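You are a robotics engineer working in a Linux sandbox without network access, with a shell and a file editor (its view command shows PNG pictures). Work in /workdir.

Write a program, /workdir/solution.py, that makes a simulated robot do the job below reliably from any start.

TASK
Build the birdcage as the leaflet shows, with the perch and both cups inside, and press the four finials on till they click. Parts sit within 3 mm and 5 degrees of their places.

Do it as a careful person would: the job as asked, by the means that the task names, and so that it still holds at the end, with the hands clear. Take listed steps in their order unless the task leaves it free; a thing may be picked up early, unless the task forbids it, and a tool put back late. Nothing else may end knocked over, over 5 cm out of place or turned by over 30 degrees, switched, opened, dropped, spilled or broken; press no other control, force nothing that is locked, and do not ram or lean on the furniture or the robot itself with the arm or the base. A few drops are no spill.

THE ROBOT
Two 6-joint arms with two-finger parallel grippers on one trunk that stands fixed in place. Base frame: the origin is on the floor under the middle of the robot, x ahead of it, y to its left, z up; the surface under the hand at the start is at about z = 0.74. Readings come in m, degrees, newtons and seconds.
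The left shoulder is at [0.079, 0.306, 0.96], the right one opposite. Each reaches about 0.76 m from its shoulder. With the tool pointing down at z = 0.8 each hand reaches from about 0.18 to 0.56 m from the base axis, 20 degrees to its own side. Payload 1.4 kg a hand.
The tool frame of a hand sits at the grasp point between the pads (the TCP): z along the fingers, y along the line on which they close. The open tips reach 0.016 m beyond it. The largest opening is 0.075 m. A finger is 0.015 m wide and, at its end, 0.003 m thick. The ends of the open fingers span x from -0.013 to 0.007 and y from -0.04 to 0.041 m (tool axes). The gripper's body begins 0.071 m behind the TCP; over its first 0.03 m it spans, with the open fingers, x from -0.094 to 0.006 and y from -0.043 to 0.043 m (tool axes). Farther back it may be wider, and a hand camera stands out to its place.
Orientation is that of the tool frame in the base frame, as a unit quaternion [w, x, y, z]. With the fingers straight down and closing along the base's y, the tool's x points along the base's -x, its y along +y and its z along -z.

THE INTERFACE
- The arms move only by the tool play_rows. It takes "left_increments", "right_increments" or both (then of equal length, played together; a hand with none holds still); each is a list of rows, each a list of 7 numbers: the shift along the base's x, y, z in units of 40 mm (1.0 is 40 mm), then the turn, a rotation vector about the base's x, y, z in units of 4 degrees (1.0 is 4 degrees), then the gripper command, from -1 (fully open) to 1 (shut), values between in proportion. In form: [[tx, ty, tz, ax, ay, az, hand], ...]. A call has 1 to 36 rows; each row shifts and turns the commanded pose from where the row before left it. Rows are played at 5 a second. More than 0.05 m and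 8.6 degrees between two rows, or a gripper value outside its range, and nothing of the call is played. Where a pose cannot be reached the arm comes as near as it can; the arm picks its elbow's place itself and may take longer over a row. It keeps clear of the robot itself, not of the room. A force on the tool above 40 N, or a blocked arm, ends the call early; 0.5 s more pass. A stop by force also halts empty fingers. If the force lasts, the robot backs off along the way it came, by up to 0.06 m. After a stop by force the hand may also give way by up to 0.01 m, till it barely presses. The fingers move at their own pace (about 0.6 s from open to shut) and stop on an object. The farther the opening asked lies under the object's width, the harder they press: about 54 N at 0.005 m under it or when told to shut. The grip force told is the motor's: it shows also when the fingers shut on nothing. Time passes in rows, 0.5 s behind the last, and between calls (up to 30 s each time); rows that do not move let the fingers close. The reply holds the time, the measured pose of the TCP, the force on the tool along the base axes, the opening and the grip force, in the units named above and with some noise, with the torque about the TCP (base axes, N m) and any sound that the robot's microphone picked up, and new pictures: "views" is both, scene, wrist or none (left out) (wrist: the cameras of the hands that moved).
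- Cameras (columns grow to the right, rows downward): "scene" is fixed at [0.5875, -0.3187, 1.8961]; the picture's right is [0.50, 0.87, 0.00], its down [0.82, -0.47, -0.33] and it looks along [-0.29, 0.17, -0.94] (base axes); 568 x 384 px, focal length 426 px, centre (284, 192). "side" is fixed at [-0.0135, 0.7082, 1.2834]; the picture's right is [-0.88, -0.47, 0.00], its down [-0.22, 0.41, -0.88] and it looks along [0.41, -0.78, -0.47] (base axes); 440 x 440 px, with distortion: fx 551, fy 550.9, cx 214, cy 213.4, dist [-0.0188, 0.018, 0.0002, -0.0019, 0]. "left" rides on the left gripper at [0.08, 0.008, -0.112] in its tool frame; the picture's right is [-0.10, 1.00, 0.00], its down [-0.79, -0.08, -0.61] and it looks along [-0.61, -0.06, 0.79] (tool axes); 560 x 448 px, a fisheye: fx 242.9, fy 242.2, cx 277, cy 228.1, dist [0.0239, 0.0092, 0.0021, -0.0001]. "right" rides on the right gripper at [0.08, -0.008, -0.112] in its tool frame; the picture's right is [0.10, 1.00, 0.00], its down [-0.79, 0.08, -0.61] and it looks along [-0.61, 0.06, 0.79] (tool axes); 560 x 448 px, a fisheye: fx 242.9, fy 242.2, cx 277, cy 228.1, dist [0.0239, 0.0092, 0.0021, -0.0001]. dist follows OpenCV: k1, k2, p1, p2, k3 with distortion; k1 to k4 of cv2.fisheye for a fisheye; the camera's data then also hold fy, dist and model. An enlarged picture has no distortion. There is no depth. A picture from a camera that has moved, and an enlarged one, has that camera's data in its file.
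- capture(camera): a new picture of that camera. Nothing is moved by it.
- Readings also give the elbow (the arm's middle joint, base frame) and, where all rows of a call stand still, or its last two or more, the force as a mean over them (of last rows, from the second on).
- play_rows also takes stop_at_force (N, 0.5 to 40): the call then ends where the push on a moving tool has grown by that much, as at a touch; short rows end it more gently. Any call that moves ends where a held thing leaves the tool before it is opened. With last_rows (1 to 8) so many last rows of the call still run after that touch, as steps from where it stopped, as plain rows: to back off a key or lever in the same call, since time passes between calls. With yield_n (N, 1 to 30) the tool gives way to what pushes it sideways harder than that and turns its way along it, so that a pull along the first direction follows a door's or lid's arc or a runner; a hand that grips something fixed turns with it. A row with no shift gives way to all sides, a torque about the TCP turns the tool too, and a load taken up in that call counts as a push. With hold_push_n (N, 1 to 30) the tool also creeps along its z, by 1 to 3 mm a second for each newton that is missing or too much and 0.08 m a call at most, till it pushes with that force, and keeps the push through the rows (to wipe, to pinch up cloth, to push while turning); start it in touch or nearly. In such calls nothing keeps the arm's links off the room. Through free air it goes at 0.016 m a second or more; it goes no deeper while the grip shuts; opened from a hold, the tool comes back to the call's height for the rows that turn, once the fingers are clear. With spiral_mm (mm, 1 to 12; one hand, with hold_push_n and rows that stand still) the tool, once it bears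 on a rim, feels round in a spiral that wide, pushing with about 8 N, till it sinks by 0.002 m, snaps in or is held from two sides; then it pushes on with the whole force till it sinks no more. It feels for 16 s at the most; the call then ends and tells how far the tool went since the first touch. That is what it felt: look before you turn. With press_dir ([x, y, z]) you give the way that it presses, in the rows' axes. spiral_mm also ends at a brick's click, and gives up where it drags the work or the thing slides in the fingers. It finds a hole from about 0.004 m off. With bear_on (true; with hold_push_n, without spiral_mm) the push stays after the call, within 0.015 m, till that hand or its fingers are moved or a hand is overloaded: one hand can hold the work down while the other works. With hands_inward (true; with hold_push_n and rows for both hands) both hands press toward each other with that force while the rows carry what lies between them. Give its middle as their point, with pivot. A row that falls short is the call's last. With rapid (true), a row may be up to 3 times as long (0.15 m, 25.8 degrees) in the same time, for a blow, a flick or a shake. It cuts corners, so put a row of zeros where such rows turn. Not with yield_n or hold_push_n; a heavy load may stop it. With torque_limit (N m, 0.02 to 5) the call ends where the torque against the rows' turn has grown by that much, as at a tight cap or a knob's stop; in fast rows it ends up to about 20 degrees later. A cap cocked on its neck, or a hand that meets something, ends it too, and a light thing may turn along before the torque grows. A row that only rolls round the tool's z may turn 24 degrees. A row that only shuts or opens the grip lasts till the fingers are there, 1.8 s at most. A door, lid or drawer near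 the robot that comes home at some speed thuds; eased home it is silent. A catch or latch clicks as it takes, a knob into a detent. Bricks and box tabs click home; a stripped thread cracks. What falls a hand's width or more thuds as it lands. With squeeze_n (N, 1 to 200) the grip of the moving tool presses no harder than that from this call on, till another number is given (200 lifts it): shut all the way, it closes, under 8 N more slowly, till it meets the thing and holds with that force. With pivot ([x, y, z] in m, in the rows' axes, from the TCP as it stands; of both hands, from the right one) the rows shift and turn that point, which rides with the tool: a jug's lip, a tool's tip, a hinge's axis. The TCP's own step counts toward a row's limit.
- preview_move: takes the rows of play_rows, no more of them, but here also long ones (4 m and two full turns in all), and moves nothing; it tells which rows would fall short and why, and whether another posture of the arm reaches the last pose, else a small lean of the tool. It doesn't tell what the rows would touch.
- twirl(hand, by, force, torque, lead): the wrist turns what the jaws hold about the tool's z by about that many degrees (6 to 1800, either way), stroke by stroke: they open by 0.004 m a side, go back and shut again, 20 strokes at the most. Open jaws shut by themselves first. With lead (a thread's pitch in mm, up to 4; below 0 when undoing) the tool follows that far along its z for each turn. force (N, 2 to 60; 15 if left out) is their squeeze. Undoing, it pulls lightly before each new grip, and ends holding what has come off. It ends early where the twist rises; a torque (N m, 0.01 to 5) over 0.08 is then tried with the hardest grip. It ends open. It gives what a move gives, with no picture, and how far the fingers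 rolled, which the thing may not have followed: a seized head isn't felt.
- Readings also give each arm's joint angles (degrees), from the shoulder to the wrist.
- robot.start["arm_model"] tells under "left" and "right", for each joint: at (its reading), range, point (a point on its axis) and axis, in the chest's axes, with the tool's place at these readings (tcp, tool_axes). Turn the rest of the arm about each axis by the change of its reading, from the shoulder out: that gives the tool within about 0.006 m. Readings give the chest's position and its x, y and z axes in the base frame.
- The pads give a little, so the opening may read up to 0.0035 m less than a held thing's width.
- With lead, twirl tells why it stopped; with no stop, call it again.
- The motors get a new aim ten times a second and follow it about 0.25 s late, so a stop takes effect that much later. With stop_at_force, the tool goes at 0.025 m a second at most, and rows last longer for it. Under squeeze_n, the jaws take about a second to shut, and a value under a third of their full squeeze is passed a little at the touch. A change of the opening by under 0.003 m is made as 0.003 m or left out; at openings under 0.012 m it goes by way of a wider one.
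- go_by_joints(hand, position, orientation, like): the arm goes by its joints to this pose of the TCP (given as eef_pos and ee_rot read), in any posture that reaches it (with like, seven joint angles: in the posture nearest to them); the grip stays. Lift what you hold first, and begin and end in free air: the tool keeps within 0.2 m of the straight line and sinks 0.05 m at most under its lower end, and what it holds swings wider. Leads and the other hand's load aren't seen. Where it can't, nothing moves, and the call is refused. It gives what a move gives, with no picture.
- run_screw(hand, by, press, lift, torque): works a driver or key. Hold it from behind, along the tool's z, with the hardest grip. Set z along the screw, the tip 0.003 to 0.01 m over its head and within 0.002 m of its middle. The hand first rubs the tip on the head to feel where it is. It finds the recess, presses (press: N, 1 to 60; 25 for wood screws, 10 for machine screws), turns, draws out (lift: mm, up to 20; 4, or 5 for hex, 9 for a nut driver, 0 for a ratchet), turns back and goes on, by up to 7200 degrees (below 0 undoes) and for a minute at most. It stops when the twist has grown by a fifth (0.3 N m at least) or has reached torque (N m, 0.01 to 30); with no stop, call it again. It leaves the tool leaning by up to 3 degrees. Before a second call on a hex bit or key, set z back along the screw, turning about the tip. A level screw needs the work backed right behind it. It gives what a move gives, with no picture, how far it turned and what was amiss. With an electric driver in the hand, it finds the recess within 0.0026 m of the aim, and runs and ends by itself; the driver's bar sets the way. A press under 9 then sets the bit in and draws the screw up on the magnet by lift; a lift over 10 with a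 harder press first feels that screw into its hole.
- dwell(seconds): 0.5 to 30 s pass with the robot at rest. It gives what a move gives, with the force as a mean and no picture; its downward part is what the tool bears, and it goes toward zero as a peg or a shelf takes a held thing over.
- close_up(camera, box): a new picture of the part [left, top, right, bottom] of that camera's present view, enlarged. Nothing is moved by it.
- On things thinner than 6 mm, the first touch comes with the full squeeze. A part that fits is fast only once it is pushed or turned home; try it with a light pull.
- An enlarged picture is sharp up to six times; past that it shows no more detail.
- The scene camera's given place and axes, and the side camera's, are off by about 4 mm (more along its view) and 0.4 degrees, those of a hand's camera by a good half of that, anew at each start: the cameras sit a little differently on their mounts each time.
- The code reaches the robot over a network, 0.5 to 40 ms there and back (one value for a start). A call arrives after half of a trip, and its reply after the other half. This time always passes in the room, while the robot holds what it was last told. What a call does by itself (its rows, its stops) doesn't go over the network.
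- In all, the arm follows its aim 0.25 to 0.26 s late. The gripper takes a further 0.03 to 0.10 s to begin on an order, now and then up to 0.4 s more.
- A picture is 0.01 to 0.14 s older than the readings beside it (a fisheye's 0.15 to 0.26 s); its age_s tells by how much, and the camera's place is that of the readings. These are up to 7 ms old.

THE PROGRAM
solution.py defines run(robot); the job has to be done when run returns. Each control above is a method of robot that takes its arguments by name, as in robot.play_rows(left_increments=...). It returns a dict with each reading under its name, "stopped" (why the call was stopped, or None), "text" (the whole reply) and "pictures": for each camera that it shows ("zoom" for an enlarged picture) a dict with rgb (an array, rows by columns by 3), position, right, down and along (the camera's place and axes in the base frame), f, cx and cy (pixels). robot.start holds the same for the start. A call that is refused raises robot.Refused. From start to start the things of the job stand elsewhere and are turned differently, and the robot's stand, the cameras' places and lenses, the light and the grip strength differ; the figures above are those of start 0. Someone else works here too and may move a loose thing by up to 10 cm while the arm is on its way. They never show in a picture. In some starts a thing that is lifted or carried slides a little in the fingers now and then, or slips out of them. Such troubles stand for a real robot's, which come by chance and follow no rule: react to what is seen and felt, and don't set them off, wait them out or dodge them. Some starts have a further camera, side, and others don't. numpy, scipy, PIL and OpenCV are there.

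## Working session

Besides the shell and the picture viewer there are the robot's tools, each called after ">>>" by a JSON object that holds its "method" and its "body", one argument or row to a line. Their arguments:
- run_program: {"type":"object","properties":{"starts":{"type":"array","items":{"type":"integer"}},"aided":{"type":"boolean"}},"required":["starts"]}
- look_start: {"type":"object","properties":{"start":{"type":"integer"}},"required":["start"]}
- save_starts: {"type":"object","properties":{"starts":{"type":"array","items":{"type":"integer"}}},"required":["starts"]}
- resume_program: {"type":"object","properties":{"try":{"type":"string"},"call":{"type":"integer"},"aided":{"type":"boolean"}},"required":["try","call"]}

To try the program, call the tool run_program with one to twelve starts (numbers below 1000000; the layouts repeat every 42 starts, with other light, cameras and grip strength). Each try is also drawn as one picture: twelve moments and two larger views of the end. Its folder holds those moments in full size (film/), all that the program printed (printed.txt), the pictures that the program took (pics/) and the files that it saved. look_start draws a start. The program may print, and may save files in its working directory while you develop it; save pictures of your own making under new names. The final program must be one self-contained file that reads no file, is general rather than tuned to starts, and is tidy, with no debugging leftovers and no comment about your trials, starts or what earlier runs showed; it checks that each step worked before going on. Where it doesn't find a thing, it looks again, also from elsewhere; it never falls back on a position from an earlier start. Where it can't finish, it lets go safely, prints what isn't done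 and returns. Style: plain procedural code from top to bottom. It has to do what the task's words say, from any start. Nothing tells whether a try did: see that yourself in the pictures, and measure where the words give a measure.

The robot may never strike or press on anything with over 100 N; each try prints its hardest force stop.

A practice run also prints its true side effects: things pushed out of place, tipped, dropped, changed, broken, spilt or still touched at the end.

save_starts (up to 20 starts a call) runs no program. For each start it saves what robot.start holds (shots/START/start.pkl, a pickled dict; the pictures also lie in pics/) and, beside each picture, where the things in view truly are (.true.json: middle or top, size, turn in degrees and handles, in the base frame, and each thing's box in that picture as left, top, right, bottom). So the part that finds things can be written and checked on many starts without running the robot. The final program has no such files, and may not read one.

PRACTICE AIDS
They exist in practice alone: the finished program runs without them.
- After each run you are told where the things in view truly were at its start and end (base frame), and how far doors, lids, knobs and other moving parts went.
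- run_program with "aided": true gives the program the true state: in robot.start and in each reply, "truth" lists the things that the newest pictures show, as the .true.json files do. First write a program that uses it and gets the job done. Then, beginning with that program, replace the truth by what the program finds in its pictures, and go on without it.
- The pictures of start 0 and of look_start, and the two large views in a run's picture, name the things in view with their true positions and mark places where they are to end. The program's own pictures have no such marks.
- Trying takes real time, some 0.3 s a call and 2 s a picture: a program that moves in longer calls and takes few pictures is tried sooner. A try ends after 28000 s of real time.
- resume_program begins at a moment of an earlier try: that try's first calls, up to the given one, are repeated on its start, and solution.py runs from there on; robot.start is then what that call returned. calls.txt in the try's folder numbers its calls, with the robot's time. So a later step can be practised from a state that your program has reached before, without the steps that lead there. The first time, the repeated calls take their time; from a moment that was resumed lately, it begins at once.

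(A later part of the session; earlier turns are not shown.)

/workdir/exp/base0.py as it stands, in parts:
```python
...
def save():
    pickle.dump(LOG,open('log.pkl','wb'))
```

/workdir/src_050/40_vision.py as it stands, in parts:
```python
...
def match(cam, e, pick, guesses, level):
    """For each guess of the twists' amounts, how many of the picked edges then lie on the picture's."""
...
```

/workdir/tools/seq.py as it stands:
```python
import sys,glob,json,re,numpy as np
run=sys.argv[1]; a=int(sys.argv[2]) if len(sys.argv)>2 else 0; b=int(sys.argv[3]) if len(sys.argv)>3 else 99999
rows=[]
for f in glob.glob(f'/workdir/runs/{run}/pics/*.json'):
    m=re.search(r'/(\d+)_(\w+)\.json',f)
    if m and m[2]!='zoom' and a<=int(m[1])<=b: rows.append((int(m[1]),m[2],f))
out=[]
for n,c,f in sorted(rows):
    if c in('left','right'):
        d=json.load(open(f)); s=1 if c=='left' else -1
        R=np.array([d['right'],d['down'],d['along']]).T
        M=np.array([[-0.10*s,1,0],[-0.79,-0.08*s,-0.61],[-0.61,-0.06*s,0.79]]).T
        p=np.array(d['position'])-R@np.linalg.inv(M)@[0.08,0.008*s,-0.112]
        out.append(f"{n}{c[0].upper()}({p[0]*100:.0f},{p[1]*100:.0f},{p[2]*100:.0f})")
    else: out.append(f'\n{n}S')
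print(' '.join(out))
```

```bash
cd /workdir && cat > my/seq2.py <<'EOF'
import sys,subprocess,re
for run in sys.argv[1:]:
    t=subprocess.run(['python3','tools/seq.py',run],capture_output=True,text=True).stdout.split()
    out=[];last={}
    for w in t:
        m=re.match(r'(\d+)([LR])\((-?\d+),(-?\d+),(-?\d+)\)',w)
        if not m: out.append(['S']); continue
        n,h,x,y,z=int(m[1]),m[2],int(m[3]),int(m[4]),int(m[5])
        l=last.get(h)
        if l and abs(l[2]-x)<=3 and abs(l[3]-y)<=3 and n-l[6]<25: l[5]+=1; l[4]=min(l[4],z); l[6]=n
        else: last[h]=[n,h,x,y,z,1,n]; out.append(last[h])
    print(run,' '.join('|' if len(o)==1 else f'{o[0]}{o[1]}({o[2]},{o[3]},{o[4]})x{o[5]}' for o in out if len(o)==1 or o[0]>30),'\n')
EOF
python3 my/seq2.py 050_start175 050_start176 050_start177 050_start178 051_start180 051_start181 051_start183 052_start184 052_start185 052_start186 052_start187
```

```text
050_start175 | | | 34L(27,36,97)x1 39L(40,34,98)x1 42L(41,-4,90)x1 46R(26,-15,78)x3 61R(32,-27,77)x7 109R(44,-23,78)x3 125R(52,-28,79)x2 138R(23,-28,78)x3 154R(32,-34,78)x7 193R(53,-6,78)x3 207R(23,-22,79)x2 221L(26,2,79)x2 230L(23,13,80)x2 | 254R(36,-6,79)x2 266R(31,-3,80)x2 278L(23,13,79)x2 289L(26,-4,80)x4 317R(42,-29,79)x2 329R(36,-4,79)x5 | 357L(30,33,83)x2 366L(31,0,83)x5 | 400L(39,32,89)x2 409L(21,-9,90)x4 | 441L(45,37,89)x2 450L(40,-8,89)x4 | 482L(39,37,89)x2 491L(40,5,89)x5 | 526L(44,32,89)x2 535L(21,4,89)x4 | 567L(40,16,89)x2 577R(24,-11,104)x8 578L(31,5,100)x7 | 637L(40,21,89)x2 648R(26,-7,101)x6 649L(40,-1,100)x5 | 696L(40,25,89)x2 706R(14,-13,106)x6 707L(22,-1,100)x5 | 755R(41,12,88)x2 765L(24,8,105)x6 766R(31,-8,99)x5 810R(54,-48,83)x2 821R(31,-2,101)x1 822L(24,12,105)x11 867R(31,-26,78)x3 881R(22,-7,93)x4 918R(51,-27,78)x3 | 936R(53,-37,78)x3 949R(23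,5,93)x4 977R(31,-34,78)x3 991R(40,-7,93)x4 1021R(23,-23,78)x3 1036R(40,5,93)x4 

050_start176 | | | 32L(37,-5,88)x1 37L(32,37,101)x1 40L(34,25,93)x1 43L(45,0,92)x1 46L(27,-4,78)x3 60L(28,17,78)x5 | 100R(64,-27,78)x3 118R(48,-28,78)x2 131R(55,-30,78)x3 143R(52,-35,78)x5 168R(52,-43,79)x2 178R(35,-26,78)x3 196R(40,-27,79)x2 208R(26,-13,79)x2 217R(24,-20,79)x2 | 238R(40,-10,79)x2 251R(32,-9,80)x2 259R(24,-20,79)x2 272R(27,-9,79)x4 301R(54,-7,79)x2 316R(37,-8,79)x5 | 344L(35,29,83)x2 354L(32,-3,83)x5 | 390L(49,27,89)x2 402L(23,-11,88)x5 | 438R(23,-13,89)x2 447R(41,-12,88)x6 | 484L(43,27,89)x2 493L(23,-11,89)x4 | 525L(44,32,89)x2 534L(41,2,90)x4 | 563L(49,32,89)x2 572L(23,1,88)x4 | 604L(46,12,87)x2 614R(25,-15,103)x6 615L(32,2,99)x5 | 662L(46,16,87)x2 673R(30,-9,97)x6 674L(41,-5,99)x5 | 722L(45,21,88)x2 732R(15,-18,106)x6 733L(23,-4,99)x5 | 777R(46,7,88)x2 787L(25,5,103)x19 788R(32,-12,99)x5 832R(33,-41,83)x2 843R(32,-6,101)x1 899R(28,14,78)x3 915R(23,-12,93)x4 950R(48,-28,78)x3 965R(41,-12,93)x5 999R(52,-43,78)x3 1014R(23,0,93)x4 1045R(40,-28,78)x3 1058R(41,1,93)x4 

050_start177 | | | 31L(31,-8,88)x1 36L(27,33,102)x1 39L(42,24,99)x1 42L(41,-1,98)x1 46R(52,-20,77)x3 65R(52,-28,78)x2 80R(49,-5,78)x3 95R(44,-39,78)x5 120R(48,-40,78)x2 132R(32,-30,78)x3 144R(36,-40,78)x7 187L(22,-12,79)x3 204L(22,-33,82)x2 | 225R(35,-12,79)x4 250R(43,-31,79)x2 263R(27,-13,79)x4 296R(25,-40,79)x2 308R(37,-13,79)x5 | 342L(30,23,84)x2 351L(31,-11,84)x4 | 383L(38,21,90)x2 393L(21,-6,90)x4 | 425R(23,-4,89)x2 436R(41,-17,88)x5 | 468L(39,27,90)x2 478L(21,-19,90)x4 | 513L(44,22,90)x2 522L(22,-6,89)x5 | 557L(45,26,90)x2 566L(40,-6,90)x5 | 603R(40,6,88)x2 613L(27,10,102)x6 614R(32,-4,99)x5 | 662R(41,11,88)x2 672L(25,-6,103)x8 673R(41,-10,99)x7 | 733L(40,15,89)x2 745R(15,-23,106)x6 746L(22,-12,101)x5 | 793R(40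,2,88)x2 805L(25,-5,103)x6 806R(32,-17,99)x5 851R(32,-57,83)x2 861R(32,-11,101)x1 862L(24,1,106)x10 904R(52,-28,78)x3 918R(23,-17,93)x4 955R(48,-41,78)x3 968R(41,-17,93)x4 998R(35,-39,78)x3 1012R(41,-5,93)x4 1041R(24,-33,78)x3 1054R(23,-4,93)x4 

050_start178 | | | 34L(23,40,101)x1 37L(40,35,98)x1 40L(32,3,95)x1 43L(27,-15,78)x3 61L(28,-20,79)x2 73R(36,-17,78)x3 90R(32,-29,77)x5 115R(31,-34,79)x2 126R(37,-21,77)x8 | 179L(22,-17,78)x3 196L(24,-28,79)x2 | 216L(32,1,79)x4 238R(57,-3,80)x2 251R(27,0,79)x5 280R(50,-13,79)x2 293R(36,-1,79)x5 | 321L(30,38,83)x2 333L(32,3,82)x4 | 366L(38,36,89)x2 376L(41,-5,88)x5 | 414L(38,42,89)x2 423L(41,8,88)x4 | 453L(45,37,89)x2 462L(23,-5,89)x4 | 493L(44,42,89)x2 504L(22,8,88)x4 | 539L(40,22,88)x2 549R(28,-7,101)x20 550L(32,8,99)x7 | 610L(41,26,88)x2 621L(42,1,100)x5 | 669L(40,31,88)x2 681L(23,1,99)x5 | 726L(40,16,88)x2 736R(16,-17,107)x6 737L(32,-5,99)x5 783R(53,-39,84)x2 795R(32,2,102)x1 796L(25,14,104)x28 911R(28,-21,78)x3 926R(23,-4,93)x4 960R(32,-32,78)x3 973R(41,-5,93)x4 1003R(36,-24,78)x3 1018R(22,9,94)x4 1052L(24,-28,78)x3 1066L(41,8,93)x4 

051_start180 | | | 34L(35,45,102)x1 37L(36,32,98)x1 39L(54,9,93)x1 43R(31,-14,78)x5 77R(63,-21,78)x3 95R(41,-17,78)x7 132R(36,3,78)x3 149R(29,-25,78)x7 192R(31,1,78)x3 206R(29,-33,79)x2 219L(31,9,79)x2 231L(33,18,80)x2 | 256L(50,-1,80)x2 269L(33,6,81)x2 281L(33,18,79)x2 295L(38,5,79)x4 322R(50,-16,79)x2 333R(29,5,79)x4 | 358L(40,38,83)x2 368L(32,1,83)x5 | 402L(49,37,89)x2 412L(23,-4,89)x4 | 444L(49,42,89)x2 453L(41,-4,89)x4 | 486L(54,37,89)x2 496L(42,9,89)x4 | 528L(54,42,89)x2 538L(23,9,89)x4 | 571L(50,21,89)x2 581R(27,-20,102)x8 582L(32,-4,100)x7 | 642L(50,26,89)x2 653R(32,-9,101)x6 654L(24,3,100)x5 | 700L(50,31,89)x2 710R(28,-3,100)x14 711L(42,3,100)x7 | 771L(50,17,89)x2 782L(32,9,100)x5 825R(45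,-37,83)x2 835R(33,2,100)x1 836L(26,16,105)x11 881R(29,-17,78)x3 894R(24,-4,93)x4 926R(41,-17,77)x3 939R(42,-4,93)x5 973R(28,-25,78)x3 987R(24,9,93)x4 1020L(27,-33,80)x3 1034L(42,10,93)x8 

051_start181 | | | 34L(30,35,98)x1 37L(41,29,98)x1 39L(34,-13,91)x1 43R(42,-36,78)x3 56R(36,-36,78)x7 97R(53,-10,78)x3 112R(43,-36,78)x2 124R(42,-27,78)x3 141R(28,-39,79)x2 154R(21,-9,78)x3 170R(28,-32,78)x5 200R(27,-48,79)x2 | 219R(36,-12,79)x2 232R(32,-8,80)x2 241R(53,-24,79)x2 253R(26,-9,79)x4 283R(23,-21,79)x2 295R(36,-8,79)x5 | 325L(31,28,84)x2 334L(31,-6,84)x5 | 371L(39,27,89)x2 381L(21,-14,90)x4 | 413L(45,31,89)x2 422L(40,-13,90)x5 | 464L(39,32,89)x2 474L(40,-1,89)x6 | 513L(44,27,89)x2 524L(22,-1,89)x4 | 555L(40,11,89)x2 566R(24,-16,104)x8 567L(31,-1,100)x7 | 624L(40,15,89)x2 637R(29,-10,98)x6 638L(40,-7,101)x5 | 685L(40,20,89)x2 695R(15,-18,107)x6 696L(22,-7,101)x5 | 743R(40,8,88)x2 756L(25,0,103)x17 757R(32,-12,100)x5 802R(47,-54,83)x2 812R(31,-6,101)x1 858R(36,-36,78)x3 872R(23,-12,93)x4 910R(44,-36,78)x3 924R(23,1,93)x4 955R(28,-40,78)x3 968R(41,-12,93)x4 1000R(28,-48,78)x3 1013R(40,1,93)x5 

051_start183 | | | 31L(45,10,88)x1 36L(34,49,101)x1 39L(49,37,98)x1 42L(51,12,95)x1 45L(36,2,79)x3 60L(32,31,79)x2 77R(27,-20,78)x3 89R(27,-15,78)x7 133L(39,20,78)x3 148L(28,45,78)x12 216R(35,-4,77)x6 | 255R(35,-15,79)x2 268L(32,7,80)x2 277L(31,-9,80)x2 | 299L(48,6,80)x2 312L(27,7,80)x2 320L(31,-9,80)x2 | 346R(22,-13,95)x1 351L(30,7,82)x3 362L(26,12,80)x4 392R(43,-21,79)x2 404R(26,3,79)x5 | 433L(40,44,83)x2 443L(31,7,83)x5 | 477L(49,42,89)x2 486L(22,-2,89)x5 | 521L(49,47,89)x2 531L(36,-2,89)x4 | 563L(54,42,90)x2 573L(23,16,89)x5 | 609L(54,48,90)x2 618L(36,17,89)x4 | 646L(50,27,89)x2 656R(22,-2,97)x6 657L(36,8,100)x5 | 703L(51,31,89)x2 716R(24,-17,102)x8 717L(29,-2,100)x7 | 776L(50,36,89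)x2 787R(24,2,101)x6 788L(29,17,100)x5 | 832L(50,22,89)x2 843R(37,-3,101)x6 844L(23,8,100)x5 886R(53,-42,83)x2 897R(30,7,101)x1 898L(22,21,105)x11 941L(32,33,78)x3 954L(37,17,93)x4 987R(27,-15,78)x3 1003R(23,-1,93)x4 1033L(28,45,78)x3 1048L(23,17,94)x4 1083L(34,-17,79)x3 1097L(36,-1,94)x4 

052_start184 | | | 33L(34,4,88)x1 38L(27,38,98)x1 41L(40,34,98)x1 44L(33,-7,90)x1 48R(47,-27,78)x3 64R(25,-19,78)x5 93R(32,-32,78)x2 105R(23,5,78)x3 120R(25,-20,78)x2 132R(40,-16,78)x3 148R(48,-20,79)x2 161R(23,-11,78)x3 178R(44,-28,79)x2 | 198R(34,-2,80)x4 221R(50,-2,80)x2 234R(28,-2,79)x4 261R(36,-22,79)x2 273R(37,-2,79)x4 | 301L(30,33,83)x2 310L(32,1,83)x4 | 341L(39,32,89)x2 351L(23,-8,89)x5 | 386L(44,37,89)x2 395L(41,-7,89)x5 | 434L(39,37,89)x2 443L(41,6,89)x5 | 480L(44,32,89)x2 489L(23,6,89)x4 | 522L(40,16,89)x2 532R(25,-10,104)x6 533L(32,6,100)x5 | 581L(40,21,89)x2 592R(26,-5,102)x6 593L(41,0,100)x5 | 642L(40,26,88)x2 653R(15,-12,107)x6 654L(23,0,100)x5 | 702R(40,13,89)x2 712L(25,9,105)x17 713R(32,-6,100)x5 757R(57,-43,84)x2 769R(32,0,101)x1 816R(33,-32,78)x3 829R(24,-6,94)x4 860R(25,-20,78)x3 | 880R(27,-25,78)x3 893R(23,7,94)x4 924R(48,-19,78)x3 939R(41,-6,93)x4 969R(44,-28,78)x3 983R(41,7,94)x4 

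052_start185 | | | 32L(34,44,101)x1 35L(49,31,98)x1 38L(38,0,90)x1 43L(37,18,79)x3 59L(32,33,78)x2 72R(30,-16,78)x5 101R(47,-20,77)x3 119R(52,-21,79)x2 132R(53,-5,78)x3 149R(36,-21,79)x2 | 168R(39,4,79)x2 182R(33,8,80)x2 191R(44,-14,79)x2 204R(33,2,79)x5 234R(59,-29,79)x2 247R(33,12,79)x4 | 275L(40,38,83)x2 285L(28,7,83)x4 | 320L(48,37,90)x2 330L(22,-2,89)x5 | 366L(49,42,89)x2 377L(36,-2,89)x4 | 409L(54,37,90)x2 418L(36,17,89)x4 | 450L(54,42,90)x2 462L(23,16,89)x4 | 494L(50,21,89)x2 504R(38,-7,97)x6 505L(23,8,100)x5 | 550L(50,26,89)x2 560R(24,2,101)x6 561L(29,16,101)x5 | 605L(51,31,89)x2 617R(25,-17,101)x6 618L(29,-2,101)x5 | 666L(50,16,89)x2 678R(24,2,101)x6 679L(37,8,100)x5 722R(43,-41,83)x2 734R(30,7,101)x1 735L(26,23,104)x11 778L(32,32,78)x3 791L(24,16,94)x4 828R(28,-16,78)x3 842R(24,-2,93)x5 879R(52,-19,78)x3 892R(37,-2,93)x5 928L(35,-21,80)x3 942L(36,17,94)x4 

052_start186 | | | 31L(43,-2,86)x1 36L(40,41,97)x1 39L(47,28,97)x1 41L(38,-9,93)x1 45R(29,-9,81)x2 51R(35,-12,78)x1 | 73L(35,-12,78)x3 91L(25,-12,79)x2 107R(55,-26,78)x3 120R(40,-20,78)x7 164R(50,-28,78)x3 176R(28,-28,78)x2 192L(29,-27,78)x3 209L(29,33,79)x2 221R(61,-25,78)x3 238R(37,-12,78)x7 | 289R(57,-4,79)x2 302R(34,10,80)x2 314R(68,-27,79)x2 329R(33,4,79)x4 355L(26,-18,79)x2 368L(34,16,79)x4 | 399L(40,33,83)x2 408L(30,10,82)x4 | 444L(49,32,89)x2 455L(25,2,88)x5 | 492L(49,37,89)x2 501L(38,2,88)x5 | 539L(54,32,89)x2 551L(38,19,88)x4 | 585L(54,37,89)x2 594L(25,20,88)x4 | 629L(50,17,88)x2 643R(21,-6,101)x6 644L(25,11,99)x5 | 697L(50,21,88)x2 708R(26,4,101)x6 709L(31,20,99)x5 | 756L(51,26,87)x2 769R(26,-16,101)x6 770L(32,2,99)x5 | 816L(51,12,87)x2 827R(25,-1,97)x6 828L(38,11,99)x5 873R(40,-50,83)x2 883R(32,9,101)x1 884L(24,23,104)x11 931R(25,-13,78)x3 947R(25,1,93)x4 976R(40,-22,78)x3 990R(38,1,93)x4 1022L(29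,32,78)x3 1035L(25,19,93)x4 1076L(37,-12,78)x3 1091L(38,19,93)x4 

052_start187 | | | 32L(33,37,101)x1 35L(35,28,92)x1 37L(34,-11,88)x1 41R(27,-6,78)x3 54R(28,-27,78)x5 84R(47,-28,80)x2 95R(55,-2,79)x3 113R(26,18,80)x2 127L(28,17,77)x5 152R(27,-40,78)x5 178R(38,-26,78)x3 195R(48,-37,79)x2 | 211R(38,-10,79)x2 223R(32,-8,81)x2 230R(56,-34,80)x2 243R(27,-8,80)x4 273R(38,-34,79)x2 285R(37,-8,79)x4 | 310L(35,28,83)x2 319L(32,-3,83)x4 | 351L(49,27,88)x2 364L(24,-10,88)x5 | 401L(49,32,88)x2 411L(41,2,88)x4 | 443R(23,-12,90)x2 452R(40,-12,89)x4 | 485R(40,1,90)x2 494R(23,-12,89)x4 | 530L(44,27,89)x2 539L(24,2,88)x4 | 573L(43,32,89)x2 582L(41,2,87)x7 | 631L(46,13,86)x2 642R(24,-16,105)x6 643L(33,2,98)x5 | 690L(46,17,86)x2 700R(29,-9,99)x6 701L(42,-5,98)x5 | 748L(45,21,87)x2 758R(14,-18,108)x6 759L(24,-4,98)x5 | 805R(45,8,89)x2 817L(29,4,100)x16 818R(31,-12,101)x5 862R(45,-57,84)x2 874R(31,-6,102)x1 918R(48,-27,78)x3 932R(23,2,94)x4 962R(27,17,79)x3 976R(23,-12,94)x4 1011R(28,-41,78)x3 1025R(41,-12,94)x4 1056R(48,-37,78)x3 1069R(41,1,94)x4 
```

```bash
cd /workdir && python3 tools/seq.py 050_start175 915 950; python3 tools/seq.py 052_start184 858 895; python3 tools/seq.py 051_start183 130 365;  python3 tools/seq.py 050_start178 120 200; ls runs/050_start175/pics | grep -E "^9[123][0-9]_.*png" | tr '\n' ' '; echo; ls runs/052_start184/pics | grep -E "^8[67][0-9]_.*png" | tr '\n' ' '; echo; ls runs/051_start183/pics | grep -E "^3[2-6][0-9]_.*png" | tr '\n' ' '
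```

```text
918R(51,-27,81) 920R(51,-27,81) 923R(51,-27,78) 
930S 936R(53,-37,81) 938R(53,-37,81) 941R(53,-37,78) 949R(23,5,96)
860R(25,-20,81) 862R(25,-20,81) 866R(25,-20,78) 
873S 880R(27,-25,81) 882R(27,-25,81) 885R(27,-24,78) 893R(23,7,96)
133L(39,20,81) 135L(38,20,81) 138L(38,20,78) 148L(28,45,79) 157L(28,45,79) 162L(26,46,81) 164L(26,46,81) 168L(27,47,78) 178L(26,46,79) 184L(26,46,79) 190L(26,46,81) 192L(26,46,81) 195L(26,46,78) 205L(26,46,79) 211L(27,46,79) 216R(35,-4,80) 218R(35,-4,80) 221R(35,-3,77) 
230S 239R(35,-4,81) 241R(35,-4,81) 244R(35,-4,78) 255R(35,-15,79) 261R(35,-15,79) 268L(32,7,82) 271L(32,7,80) 277L(31,-9,81) 284L(31,-9,80) 
288S 299L(48,6,82) 301L(48,6,80) 312L(27,7,81) 318L(27,7,80) 320L(31,-9,83) 323L(31,-9,80) 
334S 346R(22,-13,95) 351L(30,7,85) 353L(30,7,85) 356L(30,6,82) 362L(26,12,82)
121R(31,-34,79) 126R(37,-21,81) 128R(37,-21,81) 132R(37,-21,78) 
141S 151R(36,-21,80) 153R(36,-21,80) 156R(36,-21,77) 168R(36,-23,79) 174R(36,-23,79) 179L(22,-17,81) 181L(22,-17,81) 184L(20,-18,78) 196L(24,-28,79) 200L(24,-28,79)
914_right.png 918_right.png 919_zoom.png 920_right.png 921_zoom.png 923_right.png 924_zoom.png 930_scene.png 931_zoom.png 932_zoom.png 933_zoom.png 934_zoom.png 936_right.png 937_zoom.png 938_right.png 939_zoom.png 
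860_right.png 861_zoom.png 862_right.png 863_zoom.png 866_right.png 867_zoom.png 873_scene.png 874_zoom.png 875_zoom.png 876_zoom.png 
320_left.png 321_zoom.png 323_left.png 324_zoom.png 334_scene.png 335_zoom.png 336_zoom.png 337_zoom.png 338_zoom.png 339_zoom.png 340_zoom.png 341_zoom.png 342_zoom.png 343_zoom.png 344_zoom.png 346_right.png 347_zoom.png 351_left.png 352_zoom.png 353_left.png 354_zoom.png 356_left.png 357_zoom.png 362_left.png 
```

```bash
cd /workdir && python3 - <<'EOF'
import glob
from PIL import Image, ImageDraw
sets=[('050_start175',(923,930,936)),('052_start184',(866,873,880)),('051_start183',(323,334,346)),('051_start183',(221,230,239)),('050_start178',(132,141,151)),('051_start183',(157,184,211))]
W,H=400,300
out=Image.new('RGB',(W*3,H*len(sets)))
for r,(run,ns) in enumerate(sets):
    for c,n in enumerate(ns):
        im=Image.open(sorted(glob.glob(f'runs/{run}/pics/{n:03d}_*.png'))[0]).convert('RGB'); im.thumbnail((W,H)); ImageDraw.Draw(im).text((4,4),f'{run[-3:]} {n}',fill=(0,255,255)); out.paste(im,(c*W,r*H))
out.save('my/a.png')
EOF
sed -n 868,900p runs/050_start175/calls.txt | tr '\n' ';'
```

```text
868 1182.1 s capture;869 1185.8 s play_rows;870 1189.1 s play_rows;871 1190.4 s play_rows;872 1190.4 s capture;873 1190.4 s close_up;874 1190.9 s capture;875 1191.0 s close_up;876 1192.9 s play_rows;877 1192.9 s capture;878 1192.9 s close_up;879 1194.9 s play_rows;880 1196.0 s play_rows;881 1196.9 s play_rows;882 1199.0 s play_rows;883 1204.2 s play_rows;884 1204.2 s capture;885 1204.2 s close_up;886 1204.3 s close_up;887 1204.9 s close_up;888 1205.4 s close_up;889 1209.7 s play_rows;890 1209.7 s capture;891 1209.8 s close_up;892 1210.3 s capture;893 1210.3 s close_up;894 1212.0 s play_rows;895 1212.0 s capture;896 1212.0 s close_up;897 1213.9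 s play_rows;898 1214.8 s play_rows;899 1216.5 s play_rows;900 1218.2 s play_rows;
```

View /workdir/my/a.png

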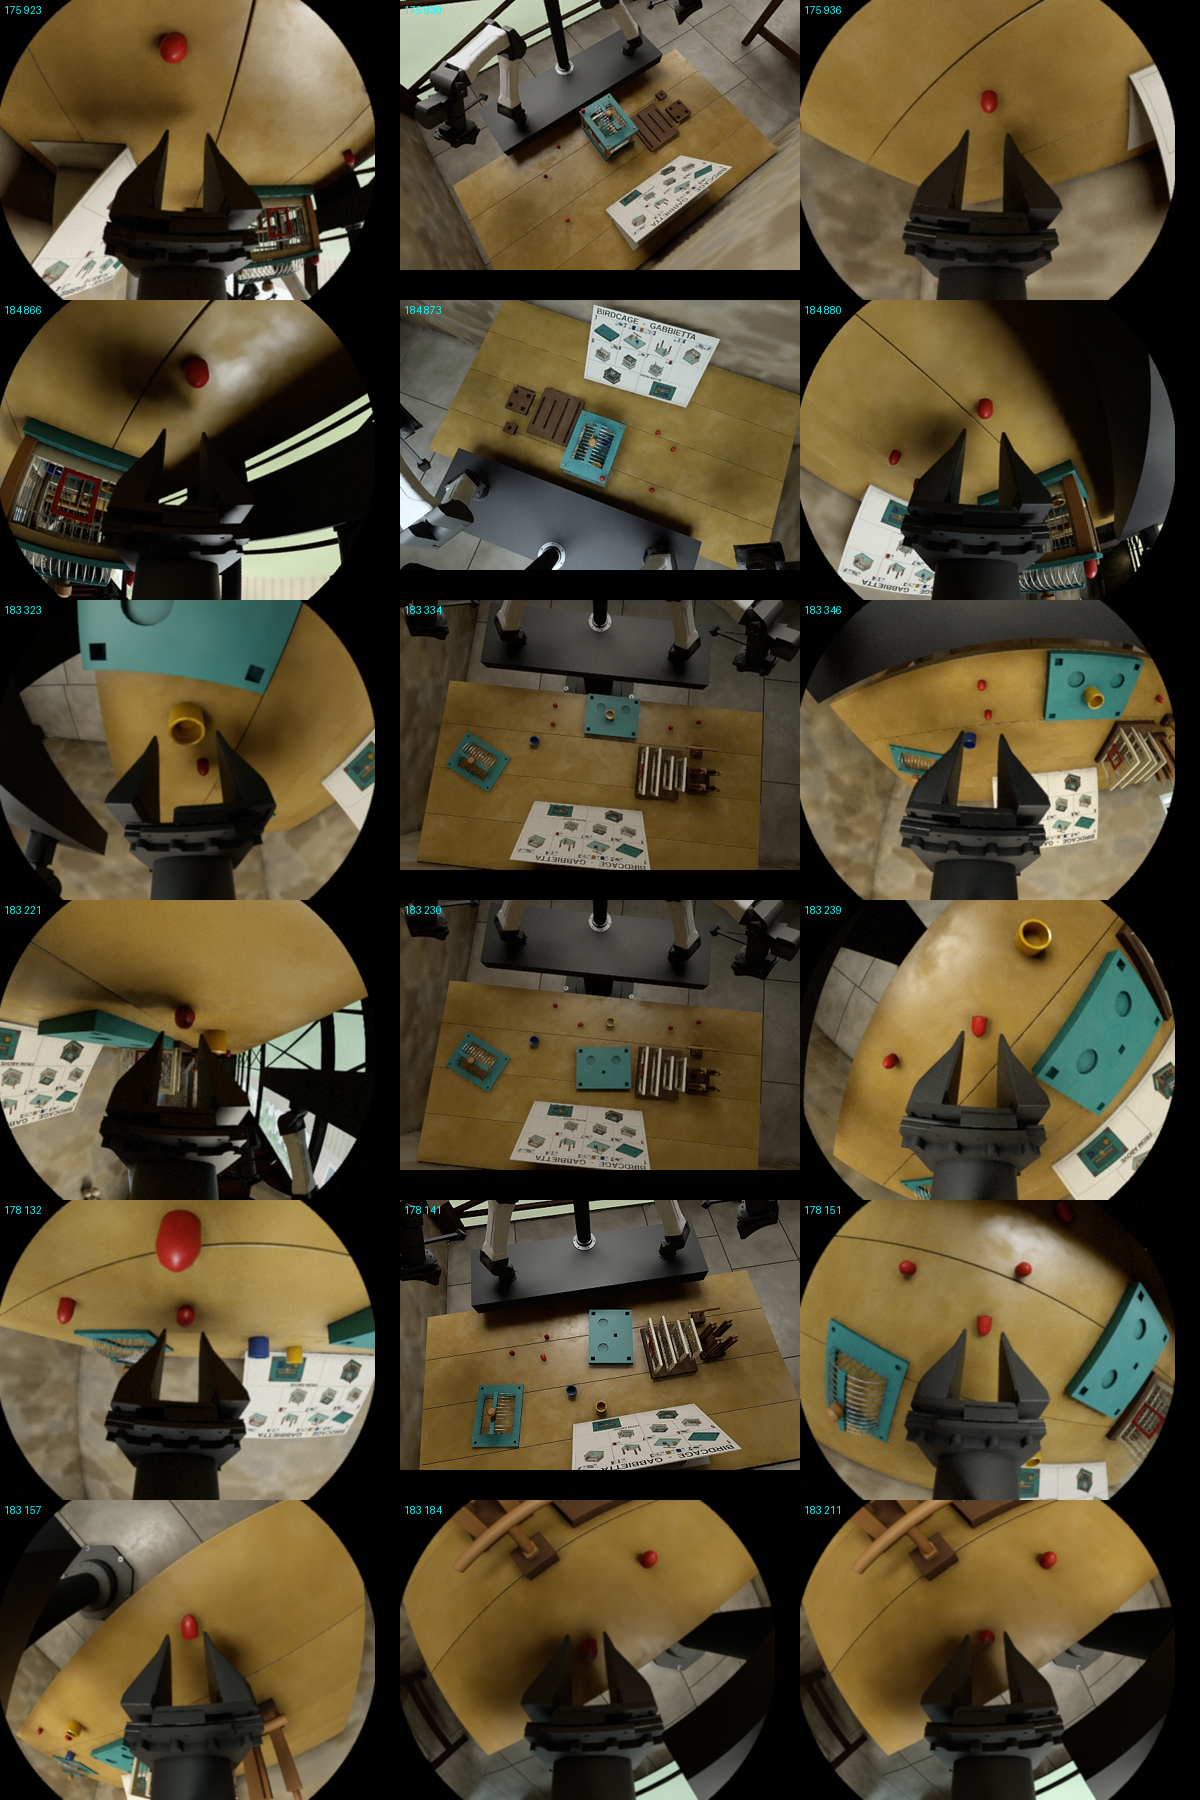

